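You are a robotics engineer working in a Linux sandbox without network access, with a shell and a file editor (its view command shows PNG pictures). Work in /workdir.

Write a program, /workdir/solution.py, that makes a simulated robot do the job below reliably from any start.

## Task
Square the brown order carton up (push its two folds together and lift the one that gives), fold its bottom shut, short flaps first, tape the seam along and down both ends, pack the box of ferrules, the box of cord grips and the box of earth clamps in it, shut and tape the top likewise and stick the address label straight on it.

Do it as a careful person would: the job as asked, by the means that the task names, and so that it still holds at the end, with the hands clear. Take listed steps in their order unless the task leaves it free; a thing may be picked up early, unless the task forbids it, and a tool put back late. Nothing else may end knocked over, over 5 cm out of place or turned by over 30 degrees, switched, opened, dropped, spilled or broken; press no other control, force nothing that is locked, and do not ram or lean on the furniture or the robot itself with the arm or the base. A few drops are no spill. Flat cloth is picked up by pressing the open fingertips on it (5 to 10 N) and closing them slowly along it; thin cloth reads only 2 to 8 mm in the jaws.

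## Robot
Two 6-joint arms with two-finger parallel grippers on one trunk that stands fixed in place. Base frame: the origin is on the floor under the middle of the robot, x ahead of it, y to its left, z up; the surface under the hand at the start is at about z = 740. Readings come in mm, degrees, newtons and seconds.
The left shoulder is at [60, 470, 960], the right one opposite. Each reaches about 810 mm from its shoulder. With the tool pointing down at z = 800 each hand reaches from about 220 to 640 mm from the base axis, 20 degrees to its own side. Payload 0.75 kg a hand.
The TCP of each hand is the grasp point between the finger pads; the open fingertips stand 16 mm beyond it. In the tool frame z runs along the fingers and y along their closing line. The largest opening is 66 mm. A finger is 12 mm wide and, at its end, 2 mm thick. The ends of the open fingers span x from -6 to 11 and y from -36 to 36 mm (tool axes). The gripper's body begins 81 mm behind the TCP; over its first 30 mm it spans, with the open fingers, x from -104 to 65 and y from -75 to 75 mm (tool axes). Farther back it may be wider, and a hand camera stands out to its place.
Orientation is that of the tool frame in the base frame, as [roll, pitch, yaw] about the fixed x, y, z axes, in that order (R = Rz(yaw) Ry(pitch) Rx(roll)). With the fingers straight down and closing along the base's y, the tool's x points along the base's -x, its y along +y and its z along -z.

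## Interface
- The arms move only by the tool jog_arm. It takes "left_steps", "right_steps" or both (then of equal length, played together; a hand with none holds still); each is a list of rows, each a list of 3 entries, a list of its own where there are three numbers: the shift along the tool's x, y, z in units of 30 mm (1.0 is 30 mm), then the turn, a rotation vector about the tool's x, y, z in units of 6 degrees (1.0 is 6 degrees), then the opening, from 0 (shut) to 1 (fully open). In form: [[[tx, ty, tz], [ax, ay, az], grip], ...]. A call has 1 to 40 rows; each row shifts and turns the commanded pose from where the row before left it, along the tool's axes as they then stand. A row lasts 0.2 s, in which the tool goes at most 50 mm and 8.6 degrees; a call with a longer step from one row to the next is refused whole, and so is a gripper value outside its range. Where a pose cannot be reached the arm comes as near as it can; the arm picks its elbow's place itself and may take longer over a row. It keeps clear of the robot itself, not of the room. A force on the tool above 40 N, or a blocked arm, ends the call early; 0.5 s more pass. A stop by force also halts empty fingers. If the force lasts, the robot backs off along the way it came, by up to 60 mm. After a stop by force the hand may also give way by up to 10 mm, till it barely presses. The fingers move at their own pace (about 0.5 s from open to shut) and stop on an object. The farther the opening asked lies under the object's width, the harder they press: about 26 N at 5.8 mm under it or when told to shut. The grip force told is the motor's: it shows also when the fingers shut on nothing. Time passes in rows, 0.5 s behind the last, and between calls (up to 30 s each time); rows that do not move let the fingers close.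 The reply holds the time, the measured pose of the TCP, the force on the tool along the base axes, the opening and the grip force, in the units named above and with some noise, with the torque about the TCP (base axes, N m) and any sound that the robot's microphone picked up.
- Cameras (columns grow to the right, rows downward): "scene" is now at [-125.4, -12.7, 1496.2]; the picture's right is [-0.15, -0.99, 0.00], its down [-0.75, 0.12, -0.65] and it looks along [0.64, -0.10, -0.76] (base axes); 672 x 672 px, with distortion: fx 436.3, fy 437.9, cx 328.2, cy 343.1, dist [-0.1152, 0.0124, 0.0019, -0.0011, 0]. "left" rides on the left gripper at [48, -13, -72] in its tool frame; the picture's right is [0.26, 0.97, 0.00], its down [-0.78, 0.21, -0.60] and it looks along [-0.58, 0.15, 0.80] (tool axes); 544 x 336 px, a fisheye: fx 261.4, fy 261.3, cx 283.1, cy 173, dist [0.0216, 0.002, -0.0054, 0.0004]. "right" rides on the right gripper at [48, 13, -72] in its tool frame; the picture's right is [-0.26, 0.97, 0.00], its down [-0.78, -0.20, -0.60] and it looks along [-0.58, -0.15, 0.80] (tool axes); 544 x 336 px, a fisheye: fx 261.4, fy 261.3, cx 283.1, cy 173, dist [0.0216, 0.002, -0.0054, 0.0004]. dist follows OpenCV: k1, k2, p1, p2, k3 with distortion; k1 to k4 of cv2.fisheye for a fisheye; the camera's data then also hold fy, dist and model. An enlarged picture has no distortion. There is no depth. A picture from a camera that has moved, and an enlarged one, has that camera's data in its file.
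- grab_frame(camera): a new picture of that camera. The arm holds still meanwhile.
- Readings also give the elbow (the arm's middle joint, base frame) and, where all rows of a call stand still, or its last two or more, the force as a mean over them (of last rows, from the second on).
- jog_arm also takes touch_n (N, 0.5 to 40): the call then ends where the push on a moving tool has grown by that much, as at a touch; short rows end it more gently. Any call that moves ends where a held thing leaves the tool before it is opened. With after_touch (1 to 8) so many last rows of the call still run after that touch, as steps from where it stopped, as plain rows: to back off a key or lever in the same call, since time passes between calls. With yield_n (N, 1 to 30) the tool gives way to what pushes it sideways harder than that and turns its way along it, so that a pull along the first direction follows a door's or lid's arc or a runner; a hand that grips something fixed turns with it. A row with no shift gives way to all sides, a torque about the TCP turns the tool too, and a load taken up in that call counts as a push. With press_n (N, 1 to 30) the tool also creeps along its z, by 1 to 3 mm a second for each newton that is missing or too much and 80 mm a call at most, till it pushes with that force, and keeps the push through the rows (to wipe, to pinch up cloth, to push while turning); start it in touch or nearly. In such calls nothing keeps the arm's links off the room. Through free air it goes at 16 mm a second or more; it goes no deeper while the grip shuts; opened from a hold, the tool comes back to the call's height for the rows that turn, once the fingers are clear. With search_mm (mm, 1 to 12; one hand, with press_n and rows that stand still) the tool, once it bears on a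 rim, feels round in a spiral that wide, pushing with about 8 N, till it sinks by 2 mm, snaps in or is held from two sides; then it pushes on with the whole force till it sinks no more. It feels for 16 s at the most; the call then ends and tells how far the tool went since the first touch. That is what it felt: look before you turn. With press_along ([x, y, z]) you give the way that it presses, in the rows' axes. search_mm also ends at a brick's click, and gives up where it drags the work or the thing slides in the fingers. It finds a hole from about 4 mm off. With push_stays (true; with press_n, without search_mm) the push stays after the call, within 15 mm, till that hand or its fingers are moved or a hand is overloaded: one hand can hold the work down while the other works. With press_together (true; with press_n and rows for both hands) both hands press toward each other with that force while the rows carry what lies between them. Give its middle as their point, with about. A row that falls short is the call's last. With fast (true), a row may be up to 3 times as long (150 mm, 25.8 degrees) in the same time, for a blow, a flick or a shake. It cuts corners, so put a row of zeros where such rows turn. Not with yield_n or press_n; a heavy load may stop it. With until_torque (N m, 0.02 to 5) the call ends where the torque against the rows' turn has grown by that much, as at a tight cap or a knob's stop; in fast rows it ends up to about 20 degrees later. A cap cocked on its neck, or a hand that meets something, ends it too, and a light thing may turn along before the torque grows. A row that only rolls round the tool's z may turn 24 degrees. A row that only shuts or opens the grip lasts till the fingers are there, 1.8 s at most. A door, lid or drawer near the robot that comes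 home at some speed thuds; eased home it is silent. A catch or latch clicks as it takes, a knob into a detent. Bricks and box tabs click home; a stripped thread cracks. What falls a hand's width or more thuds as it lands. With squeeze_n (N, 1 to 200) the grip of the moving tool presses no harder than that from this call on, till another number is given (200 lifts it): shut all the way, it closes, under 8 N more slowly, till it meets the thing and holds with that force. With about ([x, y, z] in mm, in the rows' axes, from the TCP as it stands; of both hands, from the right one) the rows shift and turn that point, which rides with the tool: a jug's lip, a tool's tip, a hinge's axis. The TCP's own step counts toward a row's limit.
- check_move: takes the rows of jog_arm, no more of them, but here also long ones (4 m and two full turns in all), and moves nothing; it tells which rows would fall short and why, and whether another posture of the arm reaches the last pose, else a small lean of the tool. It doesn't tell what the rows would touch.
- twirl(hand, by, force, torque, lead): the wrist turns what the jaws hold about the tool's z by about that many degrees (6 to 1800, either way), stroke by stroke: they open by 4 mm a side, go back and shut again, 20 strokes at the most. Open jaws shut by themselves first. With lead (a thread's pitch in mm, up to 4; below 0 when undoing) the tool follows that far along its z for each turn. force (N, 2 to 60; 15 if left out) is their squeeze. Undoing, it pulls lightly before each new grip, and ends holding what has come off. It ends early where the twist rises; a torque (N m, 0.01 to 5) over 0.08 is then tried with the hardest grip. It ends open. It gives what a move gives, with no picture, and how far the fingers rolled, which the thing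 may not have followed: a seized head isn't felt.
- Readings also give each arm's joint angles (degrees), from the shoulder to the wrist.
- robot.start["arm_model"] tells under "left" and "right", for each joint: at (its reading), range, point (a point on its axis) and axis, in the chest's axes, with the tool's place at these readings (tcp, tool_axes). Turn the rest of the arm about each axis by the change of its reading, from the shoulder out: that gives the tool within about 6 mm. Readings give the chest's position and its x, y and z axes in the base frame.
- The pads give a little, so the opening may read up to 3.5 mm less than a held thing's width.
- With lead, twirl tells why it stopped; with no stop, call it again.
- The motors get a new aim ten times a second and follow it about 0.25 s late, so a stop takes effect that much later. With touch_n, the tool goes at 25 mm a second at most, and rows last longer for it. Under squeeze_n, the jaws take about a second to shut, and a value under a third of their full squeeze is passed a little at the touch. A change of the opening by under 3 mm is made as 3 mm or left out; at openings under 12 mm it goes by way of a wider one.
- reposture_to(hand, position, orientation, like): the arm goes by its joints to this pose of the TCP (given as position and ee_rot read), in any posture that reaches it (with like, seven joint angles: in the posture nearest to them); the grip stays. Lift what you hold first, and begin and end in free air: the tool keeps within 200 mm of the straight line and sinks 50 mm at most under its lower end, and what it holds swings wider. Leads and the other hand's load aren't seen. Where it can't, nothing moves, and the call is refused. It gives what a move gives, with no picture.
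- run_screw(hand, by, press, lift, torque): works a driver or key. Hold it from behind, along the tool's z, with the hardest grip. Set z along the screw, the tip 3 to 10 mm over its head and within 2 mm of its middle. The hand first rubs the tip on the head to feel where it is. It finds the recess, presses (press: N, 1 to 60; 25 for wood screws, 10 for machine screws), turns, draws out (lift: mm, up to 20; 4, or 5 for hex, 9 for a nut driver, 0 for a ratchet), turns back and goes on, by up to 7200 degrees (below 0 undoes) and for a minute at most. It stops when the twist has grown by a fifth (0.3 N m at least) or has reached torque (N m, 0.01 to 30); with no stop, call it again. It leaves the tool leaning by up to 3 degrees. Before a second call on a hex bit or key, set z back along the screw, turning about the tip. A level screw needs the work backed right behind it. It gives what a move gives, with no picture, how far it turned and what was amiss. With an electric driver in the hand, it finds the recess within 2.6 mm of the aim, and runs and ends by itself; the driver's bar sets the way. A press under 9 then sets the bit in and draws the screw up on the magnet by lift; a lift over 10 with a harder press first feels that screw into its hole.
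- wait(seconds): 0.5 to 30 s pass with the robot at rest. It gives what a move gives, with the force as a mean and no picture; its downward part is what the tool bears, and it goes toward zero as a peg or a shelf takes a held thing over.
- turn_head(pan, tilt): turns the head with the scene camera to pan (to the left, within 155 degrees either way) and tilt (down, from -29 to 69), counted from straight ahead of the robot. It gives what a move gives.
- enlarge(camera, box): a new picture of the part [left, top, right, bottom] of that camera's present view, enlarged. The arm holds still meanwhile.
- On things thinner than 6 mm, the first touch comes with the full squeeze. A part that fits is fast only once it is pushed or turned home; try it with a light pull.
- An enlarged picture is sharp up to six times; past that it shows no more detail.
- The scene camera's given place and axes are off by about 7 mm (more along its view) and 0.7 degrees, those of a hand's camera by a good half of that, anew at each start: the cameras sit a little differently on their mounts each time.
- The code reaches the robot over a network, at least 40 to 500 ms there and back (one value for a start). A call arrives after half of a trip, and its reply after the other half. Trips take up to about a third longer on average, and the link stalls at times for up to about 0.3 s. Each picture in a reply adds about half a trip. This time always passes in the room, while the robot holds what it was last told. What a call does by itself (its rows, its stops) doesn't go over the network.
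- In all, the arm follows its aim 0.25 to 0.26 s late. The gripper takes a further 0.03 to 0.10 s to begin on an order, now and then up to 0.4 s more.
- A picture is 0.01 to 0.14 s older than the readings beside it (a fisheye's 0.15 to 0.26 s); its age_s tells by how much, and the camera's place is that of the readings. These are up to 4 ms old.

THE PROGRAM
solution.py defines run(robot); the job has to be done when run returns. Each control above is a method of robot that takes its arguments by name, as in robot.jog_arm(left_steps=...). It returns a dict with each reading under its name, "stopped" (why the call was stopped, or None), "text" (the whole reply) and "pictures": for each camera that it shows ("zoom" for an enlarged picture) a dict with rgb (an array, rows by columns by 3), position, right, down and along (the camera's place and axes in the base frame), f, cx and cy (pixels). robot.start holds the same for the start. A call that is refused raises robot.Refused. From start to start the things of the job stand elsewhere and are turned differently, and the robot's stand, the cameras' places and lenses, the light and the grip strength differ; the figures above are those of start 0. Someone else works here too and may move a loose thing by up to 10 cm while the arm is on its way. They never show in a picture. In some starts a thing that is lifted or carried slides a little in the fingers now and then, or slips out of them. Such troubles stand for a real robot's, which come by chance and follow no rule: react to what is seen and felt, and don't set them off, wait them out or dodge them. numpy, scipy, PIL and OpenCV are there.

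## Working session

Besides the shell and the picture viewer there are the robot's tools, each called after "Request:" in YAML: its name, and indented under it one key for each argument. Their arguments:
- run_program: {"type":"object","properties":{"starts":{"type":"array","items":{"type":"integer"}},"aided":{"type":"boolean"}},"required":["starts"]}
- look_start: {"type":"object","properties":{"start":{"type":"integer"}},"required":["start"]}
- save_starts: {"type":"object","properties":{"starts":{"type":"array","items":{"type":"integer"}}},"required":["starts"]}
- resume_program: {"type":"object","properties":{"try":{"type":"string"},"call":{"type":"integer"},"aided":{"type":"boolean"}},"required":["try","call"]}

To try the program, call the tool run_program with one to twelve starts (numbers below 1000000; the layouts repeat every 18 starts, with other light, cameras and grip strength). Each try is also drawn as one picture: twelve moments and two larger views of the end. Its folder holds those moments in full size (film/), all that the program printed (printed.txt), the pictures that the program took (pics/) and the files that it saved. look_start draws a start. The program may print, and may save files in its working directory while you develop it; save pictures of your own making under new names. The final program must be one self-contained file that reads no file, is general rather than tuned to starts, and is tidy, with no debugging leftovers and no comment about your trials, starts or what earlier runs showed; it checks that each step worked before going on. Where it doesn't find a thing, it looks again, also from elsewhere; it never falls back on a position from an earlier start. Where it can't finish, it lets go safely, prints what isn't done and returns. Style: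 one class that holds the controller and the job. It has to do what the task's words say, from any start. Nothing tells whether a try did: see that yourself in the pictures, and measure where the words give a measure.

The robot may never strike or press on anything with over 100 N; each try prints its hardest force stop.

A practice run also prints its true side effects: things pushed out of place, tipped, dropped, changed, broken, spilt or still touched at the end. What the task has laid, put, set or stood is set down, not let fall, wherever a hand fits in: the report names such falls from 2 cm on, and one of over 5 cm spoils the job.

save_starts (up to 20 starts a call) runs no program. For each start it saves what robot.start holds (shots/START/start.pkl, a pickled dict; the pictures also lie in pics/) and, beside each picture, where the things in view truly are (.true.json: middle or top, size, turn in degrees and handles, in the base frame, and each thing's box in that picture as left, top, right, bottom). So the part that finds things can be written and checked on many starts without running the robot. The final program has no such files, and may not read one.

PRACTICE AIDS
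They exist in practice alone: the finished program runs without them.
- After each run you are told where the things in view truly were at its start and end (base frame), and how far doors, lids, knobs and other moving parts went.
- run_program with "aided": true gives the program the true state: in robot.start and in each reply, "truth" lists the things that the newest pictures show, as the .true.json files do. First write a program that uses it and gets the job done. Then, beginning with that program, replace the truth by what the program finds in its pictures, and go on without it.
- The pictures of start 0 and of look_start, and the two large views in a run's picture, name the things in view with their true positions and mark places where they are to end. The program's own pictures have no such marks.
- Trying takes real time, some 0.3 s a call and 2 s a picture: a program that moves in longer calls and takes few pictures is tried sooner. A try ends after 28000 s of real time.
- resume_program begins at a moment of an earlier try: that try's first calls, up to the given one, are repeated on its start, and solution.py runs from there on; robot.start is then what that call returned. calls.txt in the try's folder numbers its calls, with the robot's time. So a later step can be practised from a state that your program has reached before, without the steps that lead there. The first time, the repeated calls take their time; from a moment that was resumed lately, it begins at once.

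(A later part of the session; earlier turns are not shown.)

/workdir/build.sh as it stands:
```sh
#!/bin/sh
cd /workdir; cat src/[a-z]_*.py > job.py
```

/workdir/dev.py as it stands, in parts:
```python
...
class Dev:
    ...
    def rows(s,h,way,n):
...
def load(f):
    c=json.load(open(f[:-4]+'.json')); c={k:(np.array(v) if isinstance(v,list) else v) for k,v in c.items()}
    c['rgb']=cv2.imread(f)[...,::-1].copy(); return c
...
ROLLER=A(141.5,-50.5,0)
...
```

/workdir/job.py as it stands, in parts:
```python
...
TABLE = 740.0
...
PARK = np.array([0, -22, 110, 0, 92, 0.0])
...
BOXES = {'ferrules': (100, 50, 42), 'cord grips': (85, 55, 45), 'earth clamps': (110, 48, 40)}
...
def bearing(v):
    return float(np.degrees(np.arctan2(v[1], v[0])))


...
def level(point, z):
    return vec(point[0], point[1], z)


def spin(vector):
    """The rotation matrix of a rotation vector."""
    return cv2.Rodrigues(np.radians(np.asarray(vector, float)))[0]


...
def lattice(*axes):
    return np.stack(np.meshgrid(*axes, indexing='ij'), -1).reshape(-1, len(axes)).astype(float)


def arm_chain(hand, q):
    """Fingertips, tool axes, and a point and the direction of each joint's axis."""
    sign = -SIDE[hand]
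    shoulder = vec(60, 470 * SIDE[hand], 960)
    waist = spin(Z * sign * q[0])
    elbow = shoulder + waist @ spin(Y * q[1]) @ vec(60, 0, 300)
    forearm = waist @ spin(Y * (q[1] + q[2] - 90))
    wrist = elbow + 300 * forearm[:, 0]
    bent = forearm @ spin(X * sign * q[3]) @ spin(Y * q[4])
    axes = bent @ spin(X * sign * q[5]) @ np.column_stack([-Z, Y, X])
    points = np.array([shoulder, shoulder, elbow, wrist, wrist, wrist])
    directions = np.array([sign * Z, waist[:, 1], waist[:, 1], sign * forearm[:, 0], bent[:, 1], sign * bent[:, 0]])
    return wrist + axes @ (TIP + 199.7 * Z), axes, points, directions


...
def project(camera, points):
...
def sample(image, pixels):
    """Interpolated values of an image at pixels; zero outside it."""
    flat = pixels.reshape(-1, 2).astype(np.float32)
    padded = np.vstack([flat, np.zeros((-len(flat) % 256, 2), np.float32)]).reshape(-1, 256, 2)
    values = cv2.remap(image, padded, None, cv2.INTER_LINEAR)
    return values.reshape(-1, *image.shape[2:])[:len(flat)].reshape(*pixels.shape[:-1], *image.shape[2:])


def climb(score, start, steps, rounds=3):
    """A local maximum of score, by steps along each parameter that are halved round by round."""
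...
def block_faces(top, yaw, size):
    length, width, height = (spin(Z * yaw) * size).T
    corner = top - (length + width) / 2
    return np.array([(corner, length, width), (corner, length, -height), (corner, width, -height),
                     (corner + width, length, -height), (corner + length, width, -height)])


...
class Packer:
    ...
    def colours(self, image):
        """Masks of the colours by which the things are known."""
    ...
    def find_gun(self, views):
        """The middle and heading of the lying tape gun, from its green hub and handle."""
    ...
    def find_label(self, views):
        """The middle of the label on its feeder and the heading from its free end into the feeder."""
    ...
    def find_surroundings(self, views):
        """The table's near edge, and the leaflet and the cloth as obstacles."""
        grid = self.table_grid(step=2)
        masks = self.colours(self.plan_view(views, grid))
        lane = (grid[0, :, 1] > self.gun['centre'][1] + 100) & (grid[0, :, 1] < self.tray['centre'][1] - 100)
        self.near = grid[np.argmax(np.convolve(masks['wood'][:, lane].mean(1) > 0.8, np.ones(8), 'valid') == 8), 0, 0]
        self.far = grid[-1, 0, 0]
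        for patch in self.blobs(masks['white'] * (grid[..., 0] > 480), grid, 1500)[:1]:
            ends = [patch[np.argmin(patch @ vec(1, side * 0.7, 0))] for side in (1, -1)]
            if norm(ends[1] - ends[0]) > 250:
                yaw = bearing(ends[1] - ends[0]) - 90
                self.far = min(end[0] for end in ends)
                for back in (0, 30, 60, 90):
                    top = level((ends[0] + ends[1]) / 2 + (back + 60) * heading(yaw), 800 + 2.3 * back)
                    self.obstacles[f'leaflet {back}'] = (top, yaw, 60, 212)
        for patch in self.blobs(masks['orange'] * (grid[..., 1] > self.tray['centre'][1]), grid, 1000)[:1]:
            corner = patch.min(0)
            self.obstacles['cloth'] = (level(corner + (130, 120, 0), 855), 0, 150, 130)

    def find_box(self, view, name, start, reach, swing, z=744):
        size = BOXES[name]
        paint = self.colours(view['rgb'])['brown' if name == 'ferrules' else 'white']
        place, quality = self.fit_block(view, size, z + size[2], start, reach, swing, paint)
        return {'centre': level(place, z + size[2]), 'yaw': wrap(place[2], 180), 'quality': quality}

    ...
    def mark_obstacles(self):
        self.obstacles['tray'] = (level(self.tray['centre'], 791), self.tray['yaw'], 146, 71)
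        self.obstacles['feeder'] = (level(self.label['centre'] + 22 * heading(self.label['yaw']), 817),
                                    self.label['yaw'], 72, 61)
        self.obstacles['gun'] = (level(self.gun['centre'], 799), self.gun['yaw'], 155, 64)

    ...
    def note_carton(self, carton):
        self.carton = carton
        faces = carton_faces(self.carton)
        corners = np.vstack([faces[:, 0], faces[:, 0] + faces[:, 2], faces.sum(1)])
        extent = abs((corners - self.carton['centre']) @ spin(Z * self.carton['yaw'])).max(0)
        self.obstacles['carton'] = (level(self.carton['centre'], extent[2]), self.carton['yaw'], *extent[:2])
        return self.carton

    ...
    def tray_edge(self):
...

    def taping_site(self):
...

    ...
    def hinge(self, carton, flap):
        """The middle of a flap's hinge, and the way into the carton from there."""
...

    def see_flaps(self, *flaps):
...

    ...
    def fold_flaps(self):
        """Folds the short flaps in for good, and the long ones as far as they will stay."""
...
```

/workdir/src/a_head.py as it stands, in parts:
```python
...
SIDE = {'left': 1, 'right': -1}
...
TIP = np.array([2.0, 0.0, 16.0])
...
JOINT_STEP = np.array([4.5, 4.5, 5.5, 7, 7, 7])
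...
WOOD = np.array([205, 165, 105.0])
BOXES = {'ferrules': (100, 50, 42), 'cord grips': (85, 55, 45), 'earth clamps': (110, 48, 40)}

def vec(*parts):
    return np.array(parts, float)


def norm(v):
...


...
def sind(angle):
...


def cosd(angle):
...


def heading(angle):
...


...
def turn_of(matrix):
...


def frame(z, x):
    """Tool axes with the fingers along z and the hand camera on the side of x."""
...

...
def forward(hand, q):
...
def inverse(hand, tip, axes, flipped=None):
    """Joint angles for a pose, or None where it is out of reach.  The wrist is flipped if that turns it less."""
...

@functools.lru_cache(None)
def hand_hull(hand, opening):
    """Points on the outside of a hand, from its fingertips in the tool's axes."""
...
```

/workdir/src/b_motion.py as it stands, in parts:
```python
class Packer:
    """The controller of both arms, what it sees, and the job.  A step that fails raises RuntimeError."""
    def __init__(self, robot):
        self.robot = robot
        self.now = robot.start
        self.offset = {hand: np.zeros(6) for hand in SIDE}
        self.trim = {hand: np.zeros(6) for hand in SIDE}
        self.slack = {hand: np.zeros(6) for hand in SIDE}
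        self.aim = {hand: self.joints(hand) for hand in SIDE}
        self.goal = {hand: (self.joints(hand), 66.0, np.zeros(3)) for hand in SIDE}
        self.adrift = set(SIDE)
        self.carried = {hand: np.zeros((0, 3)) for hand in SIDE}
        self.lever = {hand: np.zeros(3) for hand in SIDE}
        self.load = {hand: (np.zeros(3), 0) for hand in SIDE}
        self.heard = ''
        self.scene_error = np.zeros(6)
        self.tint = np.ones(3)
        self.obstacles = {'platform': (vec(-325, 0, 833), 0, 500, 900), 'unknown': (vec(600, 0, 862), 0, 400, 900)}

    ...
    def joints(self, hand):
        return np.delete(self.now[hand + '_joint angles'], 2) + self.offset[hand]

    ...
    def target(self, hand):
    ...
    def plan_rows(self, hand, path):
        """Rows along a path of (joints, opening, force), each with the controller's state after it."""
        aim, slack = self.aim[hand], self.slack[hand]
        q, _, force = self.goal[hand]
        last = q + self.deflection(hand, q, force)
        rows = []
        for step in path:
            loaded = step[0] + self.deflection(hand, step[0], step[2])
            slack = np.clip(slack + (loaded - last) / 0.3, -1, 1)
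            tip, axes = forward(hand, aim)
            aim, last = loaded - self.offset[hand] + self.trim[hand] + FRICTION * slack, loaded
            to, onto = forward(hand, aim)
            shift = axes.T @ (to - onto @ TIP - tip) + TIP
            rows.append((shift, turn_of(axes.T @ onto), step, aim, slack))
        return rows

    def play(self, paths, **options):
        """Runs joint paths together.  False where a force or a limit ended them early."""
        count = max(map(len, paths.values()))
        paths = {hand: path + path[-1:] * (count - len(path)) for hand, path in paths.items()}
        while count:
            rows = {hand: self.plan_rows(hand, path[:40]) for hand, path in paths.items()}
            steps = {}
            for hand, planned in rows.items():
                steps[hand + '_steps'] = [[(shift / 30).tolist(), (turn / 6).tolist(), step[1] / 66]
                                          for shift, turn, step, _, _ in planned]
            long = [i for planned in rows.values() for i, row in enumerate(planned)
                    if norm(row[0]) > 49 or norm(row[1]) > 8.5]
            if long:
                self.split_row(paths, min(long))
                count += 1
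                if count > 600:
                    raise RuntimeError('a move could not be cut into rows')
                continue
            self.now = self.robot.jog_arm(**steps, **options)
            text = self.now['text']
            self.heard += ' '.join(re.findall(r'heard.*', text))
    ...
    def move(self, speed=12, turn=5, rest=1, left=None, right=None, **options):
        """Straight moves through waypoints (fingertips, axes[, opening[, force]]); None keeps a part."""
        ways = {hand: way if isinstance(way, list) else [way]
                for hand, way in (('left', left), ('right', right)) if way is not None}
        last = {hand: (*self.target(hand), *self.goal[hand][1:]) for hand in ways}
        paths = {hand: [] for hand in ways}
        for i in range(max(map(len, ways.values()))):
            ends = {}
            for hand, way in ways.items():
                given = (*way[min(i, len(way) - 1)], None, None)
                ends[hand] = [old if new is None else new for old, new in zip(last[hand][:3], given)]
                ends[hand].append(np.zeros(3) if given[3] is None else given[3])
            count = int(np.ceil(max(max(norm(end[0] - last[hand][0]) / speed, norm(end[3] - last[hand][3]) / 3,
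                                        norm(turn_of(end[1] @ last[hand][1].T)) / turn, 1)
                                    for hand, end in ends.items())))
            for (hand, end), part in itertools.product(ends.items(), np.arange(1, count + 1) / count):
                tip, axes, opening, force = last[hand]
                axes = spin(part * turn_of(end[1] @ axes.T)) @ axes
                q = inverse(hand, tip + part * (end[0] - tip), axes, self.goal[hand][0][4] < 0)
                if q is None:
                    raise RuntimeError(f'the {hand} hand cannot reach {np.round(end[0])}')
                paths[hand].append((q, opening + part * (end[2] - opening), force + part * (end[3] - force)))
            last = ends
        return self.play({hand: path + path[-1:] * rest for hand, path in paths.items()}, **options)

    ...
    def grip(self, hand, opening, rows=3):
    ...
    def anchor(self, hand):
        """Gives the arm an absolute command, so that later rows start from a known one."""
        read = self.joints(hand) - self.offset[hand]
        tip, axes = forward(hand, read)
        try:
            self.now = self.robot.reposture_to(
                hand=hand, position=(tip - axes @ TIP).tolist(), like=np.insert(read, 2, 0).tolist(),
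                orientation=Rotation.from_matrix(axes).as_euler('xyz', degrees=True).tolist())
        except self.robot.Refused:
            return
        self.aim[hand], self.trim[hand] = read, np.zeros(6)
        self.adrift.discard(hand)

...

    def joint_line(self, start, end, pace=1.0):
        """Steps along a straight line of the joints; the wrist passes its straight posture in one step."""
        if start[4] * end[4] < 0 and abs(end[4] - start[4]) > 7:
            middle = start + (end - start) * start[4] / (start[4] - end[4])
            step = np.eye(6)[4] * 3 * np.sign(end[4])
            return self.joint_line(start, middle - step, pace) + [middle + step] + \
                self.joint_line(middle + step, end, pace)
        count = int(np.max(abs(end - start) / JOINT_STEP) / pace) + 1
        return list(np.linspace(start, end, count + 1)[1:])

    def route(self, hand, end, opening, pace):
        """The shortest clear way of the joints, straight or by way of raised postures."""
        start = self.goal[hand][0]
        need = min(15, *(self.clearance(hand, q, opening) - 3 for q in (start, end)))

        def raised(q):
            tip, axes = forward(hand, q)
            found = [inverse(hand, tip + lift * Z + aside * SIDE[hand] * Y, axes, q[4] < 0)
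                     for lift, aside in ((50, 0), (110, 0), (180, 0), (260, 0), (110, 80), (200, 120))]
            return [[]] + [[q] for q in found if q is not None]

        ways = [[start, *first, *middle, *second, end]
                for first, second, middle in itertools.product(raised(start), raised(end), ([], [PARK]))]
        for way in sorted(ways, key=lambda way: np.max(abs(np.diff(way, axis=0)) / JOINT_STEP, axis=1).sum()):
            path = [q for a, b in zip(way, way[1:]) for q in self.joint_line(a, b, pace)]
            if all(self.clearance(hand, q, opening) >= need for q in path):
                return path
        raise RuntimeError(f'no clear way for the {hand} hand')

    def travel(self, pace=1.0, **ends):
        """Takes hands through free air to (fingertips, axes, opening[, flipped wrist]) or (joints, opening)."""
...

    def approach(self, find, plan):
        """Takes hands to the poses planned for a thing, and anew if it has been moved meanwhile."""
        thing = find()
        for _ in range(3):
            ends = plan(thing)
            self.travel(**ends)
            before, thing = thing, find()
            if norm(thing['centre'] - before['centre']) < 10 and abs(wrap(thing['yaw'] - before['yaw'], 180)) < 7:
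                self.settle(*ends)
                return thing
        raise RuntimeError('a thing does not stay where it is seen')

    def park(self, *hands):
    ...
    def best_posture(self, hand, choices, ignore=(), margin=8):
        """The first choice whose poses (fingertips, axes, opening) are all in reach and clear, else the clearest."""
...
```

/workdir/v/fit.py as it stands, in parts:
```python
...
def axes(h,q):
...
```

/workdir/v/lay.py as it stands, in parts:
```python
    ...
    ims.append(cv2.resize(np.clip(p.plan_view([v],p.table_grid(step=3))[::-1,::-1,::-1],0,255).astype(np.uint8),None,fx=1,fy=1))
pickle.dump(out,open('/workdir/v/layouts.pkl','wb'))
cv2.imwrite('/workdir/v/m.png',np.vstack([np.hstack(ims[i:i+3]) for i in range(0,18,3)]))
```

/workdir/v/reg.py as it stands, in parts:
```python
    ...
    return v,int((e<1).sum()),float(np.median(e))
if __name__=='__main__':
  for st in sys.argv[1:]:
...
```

```bash
cd /workdir && python3 - <<'E'
p='src/b_motion.py'; s=open(p).read()
s=s.replace("""            to, onto = forward(hand, aim)
            shift = axes.T @ (to - onto @ TIP - tip) + TIP
            rows.append((shift, turn_of(axes.T @ onto), step, aim, slack))
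""","""            aim[4] = np.copysign(max(abs(aim[4]), 2), aim[4])
            to, onto = forward(hand, aim)
            shift, turn = axes.T @ (to - onto @ TIP - tip) + TIP, turn_of(axes.T @ onto)
            long = norm(shift) > 49 or norm(turn) > 8.5 or abs(aim - before).max() > 12
            rows.append(([(shift / 30).tolist(), (turn / 6).tolist(), float(np.clip(step[1] / 66, 0, 1))], long, step, aim, slack))
""")
s=s.replace("""            tip, axes = forward(hand, aim)
            aim, last""","""            before, (tip, axes) = aim, forward(hand, aim)
            aim, last""")
s=s.replace('''        """Rows along a path of (joints, opening, force), each with the controller's state after it."""''','''        """Rows along a path of (joints, opening, force), whether each is too long, and the state after it."""''')
s=s.replace("""            steps = {}
            for hand, planned in rows.items():
                steps[hand + '_steps'] = [[(shift / 30).tolist(), (turn / 6).tolist(), step[1] / 66]
                                          for shift, turn, step, _, _ in planned]
            long = [i for planned in rows.values() for i, row in enumerate(planned)
                    if norm(row[0]) > 49 or norm(row[1]) > 8.5]
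""","""            steps = {hand + '_steps': [row[0] for row in planned] for hand, planned in rows.items()}
            long = [i for planned in rows.values() for i, row in enumerate(planned) if row[1]]
""")
s=s.replace("""                q = inverse(hand, tip + part * (end[0] - tip), axes, self.goal[hand][0][4] < 0)
""","""                q = nearest(hand, tip + part * (end[0] - tip), axes, (paths[hand] or [self.goal[hand]])[-1][0])
""")
old=s[s.index("    def joint_line("):s.index("    def route(")]
s=s.replace(old,"")
s=s.replace("self.joint_line(a, b, pace)","joint_line(a, b, pace)")
s=s.replace("found = [inverse(hand, tip + lift * Z + aside * SIDE[hand] * Y, axes, q[4] < 0)","found = [nearest(hand, tip + lift * Z + aside * SIDE[hand] * Y, axes, q)")
open(p,'w').write(s)
p='src/a_head.py'; s=open(p).read()
s=s.replace('''@functools.lru_cache(None)
def hand_hull''','''def nearest(hand, tip, axes, near):
    """The joint angles for a pose that the arm gets to from near without swinging its wrist round, or None."""
    found = [q for q in (inverse(hand, tip, axes, flipped) for flipped in (False, True))
             if q is not None and abs(q - near)[[3, 5]].max() < 100]
    return min(found, key=lambda q: norm(q - near), default=None)


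def joint_line(start, end, pace=1.0):
    count = int(np.max(abs(end - start) / JOINT_STEP) / pace) + 1
    return list(np.linspace(start, end, count + 1)[1:])


@functools.lru_cache(None)
def hand_hull''')
s=s.replace("BOXES = {","ROLLER = np.array([141.5, -50.5, 0])\nBOXES = {")
open(p,'w').write(s)
E
./build.sh; cat > v/t3.py <<'E'
from t import *
def gun_axes(a,e):
    x=cosd(e)*a-sind(e)*Z; z=np.cross(a,Z); return np.column_stack([x,np.cross(z,x),z])
Rt=frame(vec(sind(44),0,-cosd(44)),-X); pt=vec(-40.6,-17,-2.3)+Rt@TIP
def q(C,s,z,e,fl=None,yaw=0):
    a=heading(yaw); G=gun_axes(a,e); r=inverse('right',C+s*a+z*Z+G@(pt-ROLLER),G@Rt,fl); return None if r is None else r.round().astype(int)
for C in (vec(385,-150,927),vec(385,-195,862),vec(385,-90,862)):
    print(C)
    for s,z,e in ((116,-55,94),(116,0,92),(100,12,85),(50,12,80),(0,12,80),(-40,12,80),(-80,12,80),(-100,12,80),(-100,12,60),(0,12,60),(60,12,22),(30,12,22),(0,12,22),(-40,12,22),(-100,12,20),(-116,-50,17)):
        print('  ',s,z,e,q(C,s,z,e,False),q(C,s,z,e,True))
E
cd v; python3 t3.py
```

```text
[ 385. -150.  927.]
   116 -55 94 [ 20  37  48  44  82 110] [  20   37   48 -136  -82  -70]
   116 0 92 [ 20  37  36  43  89 117] [  20   37   36 -137  -89  -63]
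   100 12 85 [ 23  22  59  41  77 109] [  23   22   59 -139  -77  -71]
   50 12 80 [ 27   7  81  40  66 104] [  27    7   81 -140  -66  -76]
   0 12 80 [ 31  -2  92  39  62 106] [  31   -2   92 -141  -62  -74]
   -40 12 80 [ 34  -8  99  38  59 109] [  34   -8   99 -142  -59  -71]
   -80 12 80 [ 39 -14 105  36  56 113] [  39  -14  105 -144  -56  -67]
   -100 12 80 [ 41 -17 108  34  55 116] [  41  -17  108 -146  -55  -64]
   -100 12 60 [ 62 -30 123   3  34 138] None
   0 12 60 [ 43 -18 114  29  37 104] [  43  -18  114 -151  -37  -76]
   60 12 22 [  61  -19  144 -148   23 -101] [ 61 -19 144  32 -23  79]
   30 12 22 [  69  -22  146 -132   27 -113] [ 69 -22 146  48 -27  67]
   0 12 22 [  77  -24  148 -119   33 -122] [ 77 -24 148  61 -33  58]
   -40 12 22 [  90  -25  149 -106   42 -129] [ 90 -25 149  74 -42  51]
   -100 12 20 [ 110  -20  148  -96   60 -130] [110 -20 148  84 -60  50]
   -116 -50 17 [ 116   -2  152 -102   69 -108] [116  -2 152  78 -69  72]
[ 385. -195.  862.]
   116 -55 94 [15 34 65 47 75 96] [  15   34   65 -133  -75  -84]
   116 0 92 [ 15  30  61  45  79 101] [  15   30   61 -135  -79  -79]
   100 12 85 [17 18 77 45 70 95] [  17   18   77 -135  -70  -85]
   50 12 80 [21  4 97 46 60 89] [  21    4   97 -134  -60  -91]
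   0 12 80 [ 24  -4 107  47  57  90] [  24   -4  107 -133  -57  -90]
   -40 12 80 [ 27 -11 114  46  54  92] [  27  -11  114 -134  -54  -88]
   -80 12 80 [ 31 -17 121  45  52  96] [  31  -17  121 -135  -52  -84]
   -100 12 80 [ 33 -21 123  44  51  99] [  33  -21  123 -136  -51  -81]
   -100 12 60 [ 55 -36 139  18  25 120] [  55  -36  139 -162  -25  -60]
   0 12 60 [ 35 -21 129  48  32  79] [  35  -21  129 -132  -32 -101]
   60 12 22 None [ 53 -14 157   8 -38 101]
   30 12 22 [  62  -17  160 -158   39  -87] [ 62 -17 160  22 -39  93]
   0 12 22 [  73  -20  162 -142   42  -96] [ 73 -20 162  38 -42  84]
   -40 12 22 [  90  -21  163 -122   50 -106] [ 90 -21 163  58 -50  74]
   -100 12 20 [ 116  -14  161 -101   67 -109] [116 -14 161  79 -67  71]
   -116 -50 17 [ 123   14  160 -103   77  -83] [123  14 160  77 -77  97]
[385. -90. 862.]
   116 -55 94 [ 26  44  48  44  73 110] [  26   44   48 -136  -73  -70]
   116 0 92 [ 26  41  42  42  78 115] [  26   41   42 -138  -78  -65]
   100 12 85 [ 29  28  63  41  66 108] [  29   28   63 -139  -66  -72]
   50 12 80 [ 34  14  85  41  54 103] [  34   14   85 -139  -54  -77]
   0 12 80 [ 38   6  95  41  49 105] [  38    6   95 -139  -49  -75]
   -40 12 80 [ 42   0 102  40  45 108] [  42    0  102 -140  -45  -72]
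   -80 12 80 [ 47  -5 108  37  42 112] [  47   -5  108 -143  -42  -68]
   -100 12 80 [ 50  -7 111  36  40 115] [  50   -7  111 -144  -40  -65]
   -100 12 60 [ 69 -17 125 -11  19 154] [ 69 -17 125 169 -19 -26]
   0 12 60 [ 51  -7 116  30  22 105] [  51   -7  116 -150  -22  -75]
   60 12 22 [  67    2  139 -150   39  -93] [ 67   2 139  30 -39  87]
   30 12 22 [  74    0  141 -141   42  -98] [ 74   0 141  39 -42  82]
   0 12 22 [  80   -1  142 -133   45 -102] [ 80  -1 142  47 -45  78]
   -40 12 22 [  90   -1  143 -122   50 -107] [ 90  -1 143  58 -50  73]
   -100 12 20 [ 105    2  142 -109   60 -110] [105   2 142  71 -60  70]
   -116 -50 17 [ 110   20  141 -112   70  -95] [110  20 141  68 -70  85]
```

```bash
cd /workdir && cat > src/h_tape.py <<'E'

    # ------------------------------------------------------------------ taping

    def gun_grasp(self, gun, offset=np.zeros(3)):
        """The right hand's pose at the lying gun, shifted in the gun's own axes."""
        turn = spin(gun['yaw'] * Z)
        return gun['centre'] + turn @ (self.hold[0] + offset), turn @ self.hold[1]

    def gun_pose(self, roller, ahead, tilt):
        """The right hand's pose that has the gun on edge, with its nose tilted down and its roller at a place."""
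        nose = cosd(tilt) * ahead - sind(tilt) * Z
        turn = np.column_stack([nose, sind(tilt) * ahead + cosd(tilt) * Z, np.cross(ahead, Z)])
        return roller + turn @ (self.hold[0] - ROLLER), turn @ self.hold[1], 0

    def set_hold(self, tip, lean):
        """Notes where in the gun's own axes the fingertips hold it, and how far back the hand leans."""
        self.hold = (tip, frame(vec(sind(lean), 0, -cosd(lean)), -X))
        self.lever['right'] = (ROLLER - tip) @ self.hold[1]

    def see_gun(self):
        for radius in (210, 330):
            gun = self.find_gun([self.look(self.gun['centre'], radius)])
            if gun:
                self.gun = gun
                self.mark_obstacles()
                return gun
        raise RuntimeError('the tape gun is not to be seen')

    def take_gun(self):
        gun = self.see_gun()
        for lean in (38, 41, 34):
            self.set_hold(vec(-38, -16, -14), lean)
            q = inverse('right', *self.gun_grasp(gun))
            if q is not None and abs(q[4] - self.offset['right'][4]) > 4:
                break
        self.travel(right=(*self.gun_grasp(gun, vec(-130, 0, 150)), 66))
        gun = self.see_gun()
        self.travel(right=(*self.gun_grasp(gun, vec(-35, 0, 62)), 66))
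        self.settle('right')
        self.move(22, rest=2, right=self.gun_grasp(gun))
        self.settle('right')
        self.grip('right', 0, 4)
        if not 16 < self.width('right') < 30:
            self.grip('right', 66)
            self.move(22, right=self.gun_grasp(gun, vec(-35, 0, 70)))
            raise RuntimeError('the tape gun was missed')
        self.holding['right'] = 'gun'
        self.load['right'] = ((vec(15, -5, 0) - self.hold[0]) @ self.hold[1], 4.5)
        self.move(25, right=self.gun_grasp(gun, 75 * Z))
        self.set_hold(vec(-33, -16, -14), 44)
        self.carried['right'] = (np.vstack(GUN_PARTS) - self.hold[0]) @ self.hold[1]
        del self.obstacles['gun']

    def see_hold(self):
        """Shows the gun edge-on to the scene camera, to learn how it has settled in the fingers."""
        place = vec(450, min(self.carton['centre'][1] - 150, -300), 950)
        self.travel(right=self.gun_pose(place, heading(bearing(place - self.overview['position'])), 62))
        tip, axes = self.pose('right')
        view = self.look(tip, 210)
        masks = self.colours(view['rgb'])
        other = (masks['orange'] + masks['green'] + masks['dark']) == 0

        def score(values):
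            held = frame(vec(sind(values[2]), 0, -cosd(values[2])), -X)
            total = 0
            for part, colour in zip(GUN_PARTS, ('orange', 'green')):
                pixels = project(view, tip + (part - (values[0], -16, values[1])) @ held @ axes.T)
                shape = cv2.fillConvexPoly(np.zeros(other.shape, np.uint8),
                                           cv2.convexHull(np.int32(16 * pixels)), 1, cv2.LINE_8, 4) > 0
                total += (masks[colour][shape].sum() - other[shape].sum()) / np.sqrt(shape.sum() + 1) / 100
            return total

        values, quality = climb(score, (-33, -14, 44), (4, 4, 3), 4)
        if quality < 0.8 or self.width('right') < 12:
            raise RuntimeError('the tape gun is not in the hand as it should be')
        self.set_hold(vec(values[0], -16, values[1]), values[2])

    def put_gun_back(self):
        if self.width('right') > 12:
            self.travel(right=(*self.gun_grasp(self.gun, 70 * Z), 0))
            self.settle('right')
            self.move(12, right=[self.gun_grasp(self.gun, 12 * Z), self.gun_grasp(self.gun, 5 * Z)])
            self.load['right'] = (np.zeros(3), 0)
            self.move(rest=2, right=self.gun_grasp(self.gun, -Z))
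            self.grip('right', 66, 4)
            self.move(22, right=self.gun_grasp(self.gun, vec(-40, 0, 66)))
        self.empty('right')
        self.mark_obstacles()

    def lid(self):
        """The middle of the shut flaps' upper face, the way along the seam and the way to the left."""
        ahead = heading(self.carton['yaw'])
        return level(self.carton['centre'], self.hinge(self.carton, 1)[0][2] + 3.5), ahead, np.cross(Z, ahead)

    def hold_flaps(self, along):
        """Lays the shut left fingers across the seam, and so shuts the long flaps and holds the carton down."""
        top, ahead, left = self.lid()
        axes, spot = frame(-sind(66) * left - cosd(66) * Z, Z), top + along * ahead
        if min(self.carton['flaps'][1::2]) < 80:
            self.travel(left=(spot - 34 * left + 85 * Z, axes, 0))
            self.move(6, left=[(spot - 34 * left + 50 * Z, axes), (spot - 22 * left + 22 * Z, axes, 0, -3 * Z)])
        else:
            self.travel(left=(spot - 16 * left + 40 * Z, axes, 0))
        self.move(6, rest=2, left=(spot - 16 * left + 5 * Z, axes, 0, -16 * Z))
        self.locate(flaps=[90] * 4, reach=15)

    def lift_left(self):
        self.move(15, rest=0, left=(self.target('left')[0] + 45 * Z, None))

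    def roll(self, *points, speed=8):
        """Takes the roller through (along the seam, above the lid, tilt, push along, push down); True if tape ripped off."""
        top, ahead, _ = self.lid()
        self.heard = ''
        if not self.move(speed, 3, rest=2, right=[
                (*self.gun_pose(top + self.drift + along * ahead + up * Z, ahead, tilt), push * ahead - down * Z)
                for along, up, tilt, push, down in points]):
            raise RuntimeError('the tape gun was stopped')
        return 'rip' in self.heard

    def press_roller(self, point, normal):
        """Presses the roller on a face, and learns from where it comes to rest where that face is."""
        left = self.lid()[2]
        for _ in range(3):
            self.roll(point, speed=5)
            miss = self.miss('right')
            self.drift = self.drift + np.clip(miss @ normal, -8, 8) * normal - 0.7 * (miss @ left) * left
            if abs(miss @ normal) < 2.5:
                break
        self.drift = np.clip(self.drift, -16, 16)

    def begin_stroke(self, along, up, tilt, flipped):
        top, ahead, _ = self.lid()
        self.drift = np.zeros(3)
        self.travel(0.8, right=(*self.gun_pose(top + along * ahead + up * Z, ahead, tilt), flipped))
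        self.settle('right')

    def tape_far_half(self, push):
        """Tapes up the far end and along the seam to its middle.  True if tape ripped off on the end."""
        ahead = self.lid()[1]
        self.begin_stroke(142, 50, 90, False)
        self.roll((138, -52, 93, 0, 0), (122, -52, 93, 0, 0), speed=12)
        self.press_roller((115.5, -52, 93, -push, 0), ahead)
        ripped = self.roll((115.5, -52, 93, -push, 0), (115.5, -16, 93, -push, 0), speed=6)
        self.roll((115.5, -3, 92, -push, 0), (111, 9, 89, -push, 3), (100, 14, 85, -1, 4), (92, 12, 82, 0, 6), speed=5)
        self.press_roller((90, 12, 82, 0, 7), Z)
        self.roll((-28, 12, 76, -1, 7))
        self.roll((-20, 65, 76, 0, 0), speed=15)
        return ripped

    def tape_near_half(self, push):
        """Tapes from the seam's middle along it and down the near end."""
        ahead = self.lid()[1]
        self.begin_stroke(-5, 60, 24, True)
        self.roll((0, 20, 24, 0, 0), speed=12)
        self.press_roller((0, 12, 24, 0, 5), Z)
        self.roll((-100, 12, 20, -0.5, 5), (-111, 9, 18, 1, 3), (-118, -2, 17, 2, 1), (-119, -12, 17, 0, 0), speed=7)
        self.press_roller((-115.5, -12, 17, push, 0), ahead)
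        self.roll((-115.5, 0, 17, push, 0), (-115.5, -52, 18, push, 1), speed=5)
        self.roll((-135, -45, 20, 0, 0), (-150, 40, 22, 0, 0), speed=15)

    def see_tape(self):
        """Whether the far and the near half of the seam, the latter with its end, are covered."""
        self.locate(flaps=[90] * 4, loose={1: (40, 90), 3: (40, 90)})
        top, ahead, left = self.lid()
        seam = top + lattice(np.arange(-90, 91, 10), (-12, 12), (0,)) @ np.array([ahead, left, Z])
        end = top + lattice((-103.5,), (-12, 12), (-12, -22, -32)) @ np.array([ahead, left, Z])
        covered = sample(self.colours(self.view['rgb'])['orange'], project(self.view, np.vstack([seam, end]))) > 0.5
        rows = covered[:len(seam)].reshape(-1, 2).any(1)
        return rows[8:].all(), rows[:9].all() and covered[len(seam):].mean() > 0.6

    def tape(self):
        """Shuts the long flaps, and tapes the seam and both its ends in two overlapping strips."""
        if not self.holding['right']:
            self.take_gun()
        for push in (4.3, 5, 5.5):
            if all(self.taped.values()):
                break
            self.see_hold()
            self.see_flaps(1, 3)
            if not (self.taped['far end'] and self.taped['far half']):
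                self.hold_flaps(-75)
                self.taped['far end'] |= self.tape_far_half(push)
                self.lift_left()
            if not self.taped['near half']:
                self.hold_flaps(58)
                self.tape_near_half(push + 1)
                self.lift_left()
            self.park('left')
            self.travel(right=self.gun_pose(vec(450, min(self.carton['centre'][1] - 150, -300), 950), heading(-25), 62))
            self.taped['far half'], self.taped['near half'] = self.see_tape()
        self.put_gun_back()
        self.park()
        if not all(self.taped.values()):
            raise RuntimeError('the tape does not cover the seam and its ends')
        self.taped = dict.fromkeys(self.taped, False)
E
cat > src/i_turn.py <<'E'

    # ------------------------------------------------------------------ turning and pushing the carton

    def lane(self):
        """The middle between the tray and the gun."""
        return (self.tray_edge() + self.gun['centre'][1] + 45) / 2

    def quarter_turn(self, height, lifted, landed, end):
        """Squeezes the long walls between both hands' fingertips and tips the carton away from the robot."""
        def poses(spot, yaw, turned, gap, squeeze=0):
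            left = heading(yaw + 90)
            return {hand: (spot + side * (73.5 + gap) * left, spin((turned + 20) * left) @ frame(-side * left, -Z), 0,
                           squeeze * (0.15 * Z - side * left)) for hand, side in SIDE.items()}

        def spot(carton):
            return level(carton['centre'] - 55 * heading(carton['yaw']), TABLE + height)

        carton = self.approach(self.locate, lambda carton: {
            hand: pose[:3] for hand, pose in poses(spot(carton) + 10 * Z, carton['yaw'], 0, 30).items()})
        start, yaw = spot(carton), carton['yaw']
        self.move(10, **poses(start, yaw, 0, 10))
        self.settle(*SIDE)
        self.move(4, rest=2, **poses(start, yaw, 0, -1.5, 6))
        way = [poses(level((start + end) / 2, TABLE + lifted - 30), yaw / 2, 40, -1.5, 6),
               poses(level(end, TABLE + lifted), 0, 90, -1.5, 6)]
        self.move(7, 4, rest=2, **{hand: [pose[hand] for pose in way] for hand in SIDE})
        self.move(7, rest=2, **poses(level(end, TABLE + landed), 0, 90, -1.5, 6))
        self.move(6, **poses(level(end, TABLE + landed + 2), 0, 90, 12))
        self.move(15, **poses(level(end, TABLE + landed + 60), 0, 80, 40))
        self.park()

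    def turn_over(self):
        site = level(self.taping_site()[0] * X + self.lane() * Y, 0)
        if self.carton['lie'] == 'legs':
            self.quarter_turn(125.5, 255, 156, site)
            self.locate({'lie': 'side', 'flaps': [0] * 4, 'angle': 90, 'centre': site, 'yaw': 0}, {})
        if self.carton['lie'] == 'side':
            self.quarter_turn(122, 230, 114, site - 18 * X)
            self.locate({'lie': 'upright', 'centre': site, 'yaw': 0}, {})
        if self.carton['lie'] != 'upright':
            raise RuntimeError('the carton is not upright')

    def push_carton(self, y):
        """Pushes the upright carton to the left with two fingertips, which also sets it straight."""
        def pose(centre, yaw, gap, up=0):
            left = heading(yaw + 90)
            return level(centre - (73.5 + gap) * left, 800 + up), frame(cosd(42) * left - sind(42) * Z, Z), 66

        if self.carton['centre'][1] < y - 12:
            carton = self.approach(self.locate, lambda carton: {'right': pose(carton['centre'], carton['yaw'], 22, 25)})
            end = vec(carton['centre'][0], y, 0)
            self.move(8, rest=3, right=[pose(carton['centre'], carton['yaw'], 8), pose(end, 0, -1)])
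            self.move(15, right=pose(end, 0, 40, 45))
            self.park()
            self.locate(centre=end, yaw=0)
E
cat > src/j_pack.py <<'E'

    # ------------------------------------------------------------------ packing

    def see_box(self, name):
        """A box where it was last seen, or else anywhere round about."""
        best = None
        known = self.boxes.get(name)
        searches = [(known['centre'], known['yaw'], 15, 8)] if known else []
        searches += [(self.tray['centre'], self.tray['yaw'] + 90, 115, 16), ((known or self.tray)['centre'], 0, 190, 88)]
        for centre, yaw, reach, swing in searches:
            box = self.find_box(self.look(level(centre, 780), 100 + reach), name, vec(*centre[:2], yaw), reach, swing)
            best = box if best is None or box['quality'] > best['quality'] else best
            if best['quality'] > 0.5:
                break
        if best['quality'] < 0.3:
            raise RuntimeError(f'the box of {name} is not to be seen')
        self.boxes[name] = best
        return best

    def box_grasp(self, name, box, end, lean, back=0):
        """Fingertips near one end of a box, with the hand leaning toward its other end."""
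        toward = end * heading(box['yaw'])
        axes = frame(-cosd(lean) * Z - sind(lean) * toward, toward)
        return box['centre'] - (BOXES[name][0] / 2 - 28) * toward - 16 * Z - back * axes[:, 2], axes, 66

    def packing_way(self, hand, name, carton):
        """Poses from above the carton down to where a box is let go; the first two go to the ends, rolled a little."""
        slot = {'ferrules': -1, 'cord grips': 1, 'earth clamps': 0}[name]
        length, width, height = BOXES[name]
        ahead = heading(carton['yaw'])
        side = SIDE[hand] * np.cross(Z, ahead)
        axes = spin(-15 * slot * np.cross(Z, ahead)) @ frame(-cosd(27) * Z - sind(27) * side, side)
        low = TABLE + 7 + height - 16 + (9 if slot else 3)
        return [(level(carton['centre'] + slot * along * ahead - across * side, z), axes, width)
                for along, across, z in ((30, length / 2 - 28, 985), (38, length / 2 - 28, 900),
                                         (50, 34, low + 35), (52, 34, low))]

    def plan_pick(self, hand, name, box):
        return self.best_posture(hand, (((end, lean), [self.box_grasp(name, box, end, lean, back) for back in (0, 70)])
                                        for lean in (34, 42, 50) for end in (1, -1)), ignore=('tray',))

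    def reaches_carton(self, hand, carton):
        return all(inverse(hand, *pose[:2]) is not None for name in BOXES for pose in self.packing_way(hand, name, carton))

    def take_box(self, hand, name):
        def plan(box):
            choice[:] = self.plan_pick(hand, name, box) or ()
            if not choice:
                raise RuntimeError(f'the box of {name} is out of reach')
            return {hand: self.box_grasp(name, box, *choice, 70)}

        choice = []
        box = self.approach(lambda: self.see_box(name), plan)
        tip, axes, _ = self.box_grasp(name, box, *choice)
        self.move(12, right=None, **{hand: (tip - 22 * axes[:, 2], axes)}) if False else None
        self.move(12, **{hand: (tip - 26 * axes[:, 2], axes)})
        self.settle(hand)
        self.move(8, **{hand: (tip, axes)})
        self.grip(hand, 0, 4)
        if abs(self.width(hand) + 2 - BOXES[name][1]) > 7:
            self.grip(hand, 66)
            self.move(15, **{hand: (tip - 70 * axes[:, 2], axes)})
            raise RuntimeError(f'the box of {name} was missed')
        self.holding[hand] = (name, tip, axes)
        corners = block_faces(box['centre'], box['yaw'], BOXES[name])
        self.carried[hand] = (np.vstack([corners[:, 0], corners.sum(1)]) - tip) @ axes
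        self.move(12, **{hand: (tip + 70 * Z, axes)})

    def set_box_down(self, hand, tip, axes):
        self.travel(**{hand: (tip + 70 * Z, axes, 0)})
        self.move(8, rest=2, **{hand: (tip, axes)})
        self.grip(hand, 66)
        self.empty(hand)
        self.move(15, **{hand: (tip - 70 * axes[:, 2], axes)})

    def put_in(self, hand, name):
        way = self.packing_way(hand, name, self.carton)
        self.travel(0.8, **{hand: (*way[0][:2], 0)})
        self.settle(hand)
        if self.width(hand) < 20:
            self.empty(hand)
            raise RuntimeError(f'the box of {name} has slipped out')
        self.move(10, **{hand: [pose[:2] for pose in way[1:3]]})
        self.move(6, rest=2, **{hand: way[3][:2]})
        self.grip(hand, min(66, BOXES[name][1] + 7), 4)
        self.empty(hand)
        self.packed.append(name)
        self.move(12, **{hand: [pose[:2] for pose in way[2::-1]]})

    def pack(self, name):
        if name in self.packed:
            return
        beside_tray = dict(self.carton, yaw=0, centre=vec(self.carton['centre'][0], min(-80, self.tray_edge() - 84), 0))
        if self.reaches_carton('left', beside_tray):
            self.push_carton(beside_tray['centre'][1])
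        self.locate()
        hand = 'left' if self.reaches_carton('left', self.carton) else 'right'
        if hand == 'right' and not self.plan_pick(hand, name, self.see_box(name)):
            self.take_box('left', name)
            self.hand_over(name)
        self.take_box(hand, name)
        self.locate()
        self.put_in(hand, name)
        self.park()

    def hand_over(self, name):
        """Sets a box down from the left hand on the spot that the ferrules have left, where the right hand reaches it."""
        _, tip, axes = self.holding['left']
        box = self.boxes[name]
        spot = min((self.tray['centre'] + end * 92 * heading(self.tray['yaw']) for end in (1, -1)), key=lambda place: place[0])
        shift = level(spot - box['centre'], 0)
        self.set_box_down('left', tip + shift, axes)
        self.boxes[name] = dict(box, centre=box['centre'] + shift)
        self.park()
E
sed -i '/if False else None/d' src/j_pack.py
cat > src/k_label.py <<'E'

    # ------------------------------------------------------------------ the label

    def see_label(self):
        for radius in (150, 280):
            label = self.find_label([self.look(self.label['centre'], radius)])
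            if label:
                self.label = label
                self.mark_obstacles()
                return label
        raise RuntimeError('the label is not to be seen')

    def label_grasp(self, centre, yaw, choice, tilt, back=0, up=0):
        """The left fingertips on the near left corner of a label, one above it and one below."""
        turn, side = choice
        along = heading(yaw + turn)
        tip = centre - 36 * heading(yaw) + 16 * heading(yaw + 90) - back * along + up * Z
        return tip, frame(cosd(tilt) * along - sind(tilt) * Z, side * np.cross(Z, along)), 24

    def stick_label(self):
        self.locate()
        top, ahead, left = self.lid()
        spot, yaw = top + 33 * left, self.carton['yaw']
        label = self.see_label()

        def poses(choice):
            return [self.label_grasp(label['centre'], label['yaw'], choice, 25, back) for back in (0, 45)]

        def lays(choice):
            return all(inverse('left', *self.label_grasp(spot, yaw, choice, 12, back, up)[:2]) is not None
                       for back, up in ((0, 5), (0, 80), (45, 10)))

        choice = self.best_posture('left', ((choice, poses(choice)) for choice in
                                            itertools.product((-35, -45, -25, -55, -15), (1, -1)) if lays(choice)), ('feeder',))
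        if not choice:
            raise RuntimeError('the label is out of reach')
        self.travel(left=self.label_grasp(label['centre'], label['yaw'], choice, 25, 45, 10))
        self.settle('left')
        tip, axes, _ = poses(choice)[0]
        self.move(8, left=(tip, axes))
        self.grip('left', 0, 4)
        out = heading(label['yaw'])
        self.move(10, left=[(tip + up * Z - back * out, axes) for back, up in ((10, 15), (60, 60), (70, 130))])
        self.carried['left'] = (lattice((-14, 86), (-48, 16), (0, -45)) @ spin(label['yaw'] * Z).T) @ axes
        self.travel(left=(*self.label_grasp(spot, yaw, choice, 12, up=80)[:2], 0))
        self.settle('left')
        self.look(spot, 150)
        self.move(6, rest=2, left=self.label_grasp(spot, yaw, choice, 12, up=30)[:2])
        self.look(spot, 150)
        self.move(4, rest=2, left=self.label_grasp(spot, yaw, choice, 12, up=7)[:2])
        self.look(spot, 150)
        axes = frame(-cosd(20) * Z + sind(20) * left, -left)
        self.travel(right=(spot + 28 * ahead + 50 * Z, axes, 30))
        self.move(6, right=[(spot + 28 * ahead + 10 * Z, axes), (spot + 28 * ahead + 2 * Z, axes, 30, -6 * Z)])
        self.look(spot, 150)
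        self.grip('left', 12)
        self.move(6, left=[self.label_grasp(spot, yaw, choice, 12, back, up)[:2] for back, up in ((45, 10), (60, 60))])
        self.empty('left')
        self.park('left')
        self.look(spot, 150)
        self.move(6, right=[(spot - 28 * ahead + 2 * Z, axes, 30, -6 * Z)] * 2 + [(spot - 28 * ahead + 60 * Z, axes)])
        self.park()
        self.look(spot, 150)
E
cat > src/z_run.py <<'E'

    # ------------------------------------------------------------------ the job

    def empty(self, hand):
        self.holding[hand] = None
        self.carried[hand], self.lever[hand], self.load[hand] = np.zeros((0, 3)), np.zeros(3), (np.zeros(3), 0)

    def let_go(self):
        """Backs both hands off, puts down what they hold and parks them."""
        for hand in SIDE:
            tip, axes = self.pose(hand)
            opening = 0 if self.holding[hand] else min(66, self.width(hand) + 12)
            ways = [(tip + back * axes[:, 2] + up * Z, axes, opening) for back, up in ((-40, 70), (-50, 20), (0, 50))]
            for attempt in [functools.partial(self.move, **{hand: way}) for way in ways if tip[2] < 1000]:
                if self.attempt(attempt):
                    break
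        for hand, held in self.holding.items():
            if held:
                self.attempt(self.put_gun_back if held == 'gun' else functools.partial(self.set_box_down, hand, *held[1:]))
        for hand in SIDE:
            self.attempt(functools.partial(self.park, hand))

    def attempt(self, action):
        try:
            action()
        except (RuntimeError, self.robot.Refused) as trouble:
            print(trouble)
            return False
        return True

    def close_top(self):
        self.push_carton(self.taping_site()[1])
        self.fold_flaps()

    def steps(self):
        return [('finding the things', self.survey), ('squaring the carton up', self.square),
                ('standing it bottom up', self.stand), ('folding its bottom', self.fold_flaps),
                ('taping its bottom', self.tape), ('turning it over', self.turn_over),
                *[(f'packing the {name}', functools.partial(self.pack, name)) for name in BOXES],
                ('folding its top', self.close_top), ('taping its top', self.tape), ('sticking the label on', self.stick_label)]

    def work(self):
        steps = self.steps()
        for done, (_, step) in enumerate(steps):
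            for _ in range(3):
                if self.attempt(step):
                    break
                self.let_go()
            else:
                print('Not done: ' + ', '.join(name for name, _ in steps[done:]))
                return
        print('The carton is packed, taped and labelled.')


def run(robot):
    Packer(robot).work()
E
python3 - <<'E'
p='src/b_motion.py'; s=open(p).read()
s=s.replace("""        self.heard = ''
        self.scene""","""        self.holding = dict.fromkeys(SIDE)
        self.boxes, self.packed = {}, []
        self.taped = dict.fromkeys(('far end', 'far half', 'near half'), False)
        self.heard = ''
        self.scene""")
open(p,'w').write(s)
p='src/a_head.py'; s=open(p).read()
s=s.replace('''def arm_chain(''','''GUN_PARTS = (np.array([vec(35, 7.5, z) + 55 * heading(angle) for angle in range(0, 360, 15) for z in (-24, 24)]),
             lattice((-153, -33), (-29, -3), (-20, 16)), ROLLER + lattice((-12, 12), (-12, 12), (-27, 27)))


def arm_chain(''')
open(p,'w').write(s)
E
cat > v/dry.py <<'E'
import sys; sys.path.insert(0,'/workdir')
from job import *
import pickle, traceback, copy, time
np.set_printoptions(precision=0,suppress=True,linewidth=200)
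LAY=pickle.load(open('/workdir/v/layouts.pkl','rb'))
LAY[4]['near']=300; LAY[15]['carton'].update(centre=vec(510,-223,0),yaw=-10)
class R:
    class Refused(Exception): pass
    start={h+'_joint angles':np.insert(PARK,2,0) for h in SIDE}
    def wait(s,seconds): return s.start
class Dry(Packer):
    def __init__(s,n):
        super().__init__(R()); L=copy.deepcopy(LAY[n]); s.L=L; s.adrift=set()
        for k in('gun','tray','label','near','far','carton'): setattr(s,k,L[k])
        del s.obstacles['unknown']; s.obstacles.update(L['obstacles'])
        if not any('leaflet' in k for k in s.obstacles) or n==17:
            s.far=max(s.carton['centre'][0]+190,600)
            for back in (0,30,60,90): s.obstacles[f'leaflet {back}']=(vec(s.far+back+60,s.tray['centre'][1]-200,800+2.3*back),0,60,212)
        s.mark_obstacles(); s.note_carton(s.carton); s.overview={'position':vec(-125,-12,1496)}; s.rows=0; s.low={}; s.w={}
        if len(L['boxes'])<3: L['boxes']={k:dict(centre=level(s.tray['centre']+e*92*heading(s.tray['yaw']),744+BOXES[k][2]),yaw=s.tray['yaw']+90) for k,e in zip(BOXES,(-1,0,1))}
    def joints(s,h): return s.goal[h][0] if hasattr(s,'goal') else PARK
    def width(s,h): return s.w.get(h,22)
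    def play(s,paths,**o):
        s.rows+=max(map(len,paths.values()))+3
        for h,p in paths.items():
            last=s.goal[h][0]
            for q,w,f in p:
                tip,ax,J,_=arm_chain(h,q); P=np.vstack([hand_hull(h,round(w)),s.carried[h]])@ax.T+tip
                for name,(top,yaw,a,b) in s.obstacles.items():
                    if name=='carton' or (name=='tray' and len(s.packed)==3): continue
                    l=(P-top)@spin(Z*yaw); g=np.c_[abs(l[:,:2])-(a,b),l[:,2]]; d=(np.linalg.norm(np.maximum(g,0),axis=1)+np.minimum(g.max(1),0)).min()
                    if d<8: k=h[0]+':'+name[:4]; s.low[k]=min(s.low.get(k,99),round(d))
                if abs(q-last).max()>20: s.low[h[0]+':jump']=max(s.low.get(h[0]+':jump',0),round(abs(q-last).max()))
                if q[2]<20: s.low[h[0]+':q3']=round(min(s.low.get(h[0]+':q3',99),q[2]))
                last=q
            s.goal[h]=p[-1]
        s.heard+='rip'; return True
    def settle(s,*h): pass
    def look(s,*a): pass
    def locate(s,*states,loose=None,reach=0,swing=0,**e): return s.note_carton({**s.carton,**e,**(states[0] if states else {})})
    def wedge_long_flap(s,f): super().wedge_long_flap(f); s.carton['flaps'][f]=50
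    def see_gun(s): s.w['right']=22; return s.gun
    def see_label(s): return s.label
    def see_hold(s):
        place = vec(450, min(s.carton['centre'][1] - 150, -300), 950)
        s.travel(right=s.gun_pose(place, heading(bearing(place - s.overview['position'])), 62))
    def see_tape(s): return True,True
    def see_box(s,n): s.w={h:BOXES[n][1] for h in SIDE}; return s.boxes.setdefault(n,s.L['boxes'][n])
    def put_in(s,h,n): s.low['by']=h[0]; super().put_in(h,n)
    def hand_over(s,n): s.low['handover']=1; super().hand_over(n)
if __name__=='__main__':
  for n in map(int,sys.argv[1:]) if sys.argv[1:] else range(18):
    d=Dry(n); out=[]; t=time.time()
    for i,(name,f) in enumerate(d.steps()[1:]):
        d.low={}
        try: f()
        except RuntimeError as e:
            tb=[x for x in traceback.extract_tb(e.__traceback__) if x.name not in('move','travel','route','<module>','approach','roll','park')]
            out.append(f'[{i+1} FAIL {tb[-1].name}:{tb[-1].lineno} {e}]')
            if i+1<5 and i+1!=4: break
            for h in SIDE: d.goal[h]=(PARK,66,np.zeros(3)); d.empty(h)
            d.mark_obstacles()
            if i+1==4: d.carton['flaps']=[90]*4
            if i+1==5: d.carton.update(lie='upright',flaps=[0]*4,centre=vec(385,d.lane(),0))
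        skip={4:'r:gun',10:'r:gun',11:'l:feed',6:':tray',7:':tray',8:':tray'}.get(i+1,'#')
        low={k:v for k,v in d.low.items() if skip not in k}
        if low: out.append(f'{i+1}:'+','.join(f'{k}={v}' for k,v in low.items()))
    print(n,f'{d.rows*.2:.0f}s/{time.time()-t:.0f}',' '.join(out),flush=True)
E
./build.sh; cd v; (python3 dry.py 0 1 2 3 4 5 6 7 8 > d1.txt 2>&1 & python3 dry.py 9 10 11 12 13 14 15 16 17 > d2.txt 2>&1; wait); cat d1.txt d2.txt | cut -c1-420
```

```text
0 147s/1 1:l:tray=-8,r:gun=-11 [3 FAIL crease:1047 the right hand cannot reach [ 473. -150. 1009.]]
1 72s/0 1:l:tray=-5,r:gun=-18 [2 FAIL stand:993 the right hand cannot reach [471. -71. 994.]]
2 73s/0 1:l:tray=-5 [2 FAIL stand:993 the right hand cannot reach [ 483. -111.  983.]]
3 73s/0 1:l:tray=-5,r:gun=-6 [2 FAIL stand:993 the right hand cannot reach [ 462. -121. 1023.]]
4 75s/0 1:l:tray=-13,r:gun=1 [2 FAIL stand:993 the right hand cannot reach [ 541. -221.  969.]]
5 74s/0 1:l:tray=-4 [2 FAIL stand:993 the right hand cannot reach [449. -69. 983.]]
6 147s/1 1:l:tray=-5,r:gun=-9 [3 FAIL crease:1047 the right hand cannot reach [ 473. -145. 1009.]]
7 147s/1 1:l:tray=-5,r:gun=-6 [3 FAIL crease:1047 the right hand cannot reach [ 473. -145. 1009.]]
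8 74s/0 1:l:tray=-5 [2 FAIL stand:993 the right hand cannot reach [465. -73. 983.]]
9 73s/0 1:l:tray=-5 [2 FAIL stand:993 the right hand cannot reach [ 477. -121.  969.]]
10 149s/1 1:l:tray=-5,r:gun=-9 [3 FAIL crease:1047 the right hand cannot reach [ 473. -145. 1009.]]
11 73s/0 1:l:tray=-5,r:gun=0 [2 FAIL stand:993 the right hand cannot reach [ 429.  -21. 1003.]]
12 74s/0 1:l:tray=-5,r:gun=-9 [2 FAIL stand:993 the right hand cannot reach [ 478. -172. 1023.]]
13 10s/0 [1 FAIL push_folds:929 the left hand cannot reach [ 334. -140.  799.]]
14 73s/0 1:l:tray=-2,r:gun=-13 [2 FAIL stand:993 the right hand cannot reach [455. -67. 994.]]
15 149s/1 1:l:tray=-4,r:gun=-9 [3 FAIL crease:1047 the right hand cannot reach [ 473. -145. 1009.]]
16 147s/1 1:r:gun=-32,l:tray=-10 [3 FAIL crease:1047 the right hand cannot reach [ 473. -151. 1009.]]
17 73s/0 1:l:tray=-5,r:gun=-9 [2 FAIL stand:993 the right hand cannot reach [ 463.  -52. 1003.]]
```

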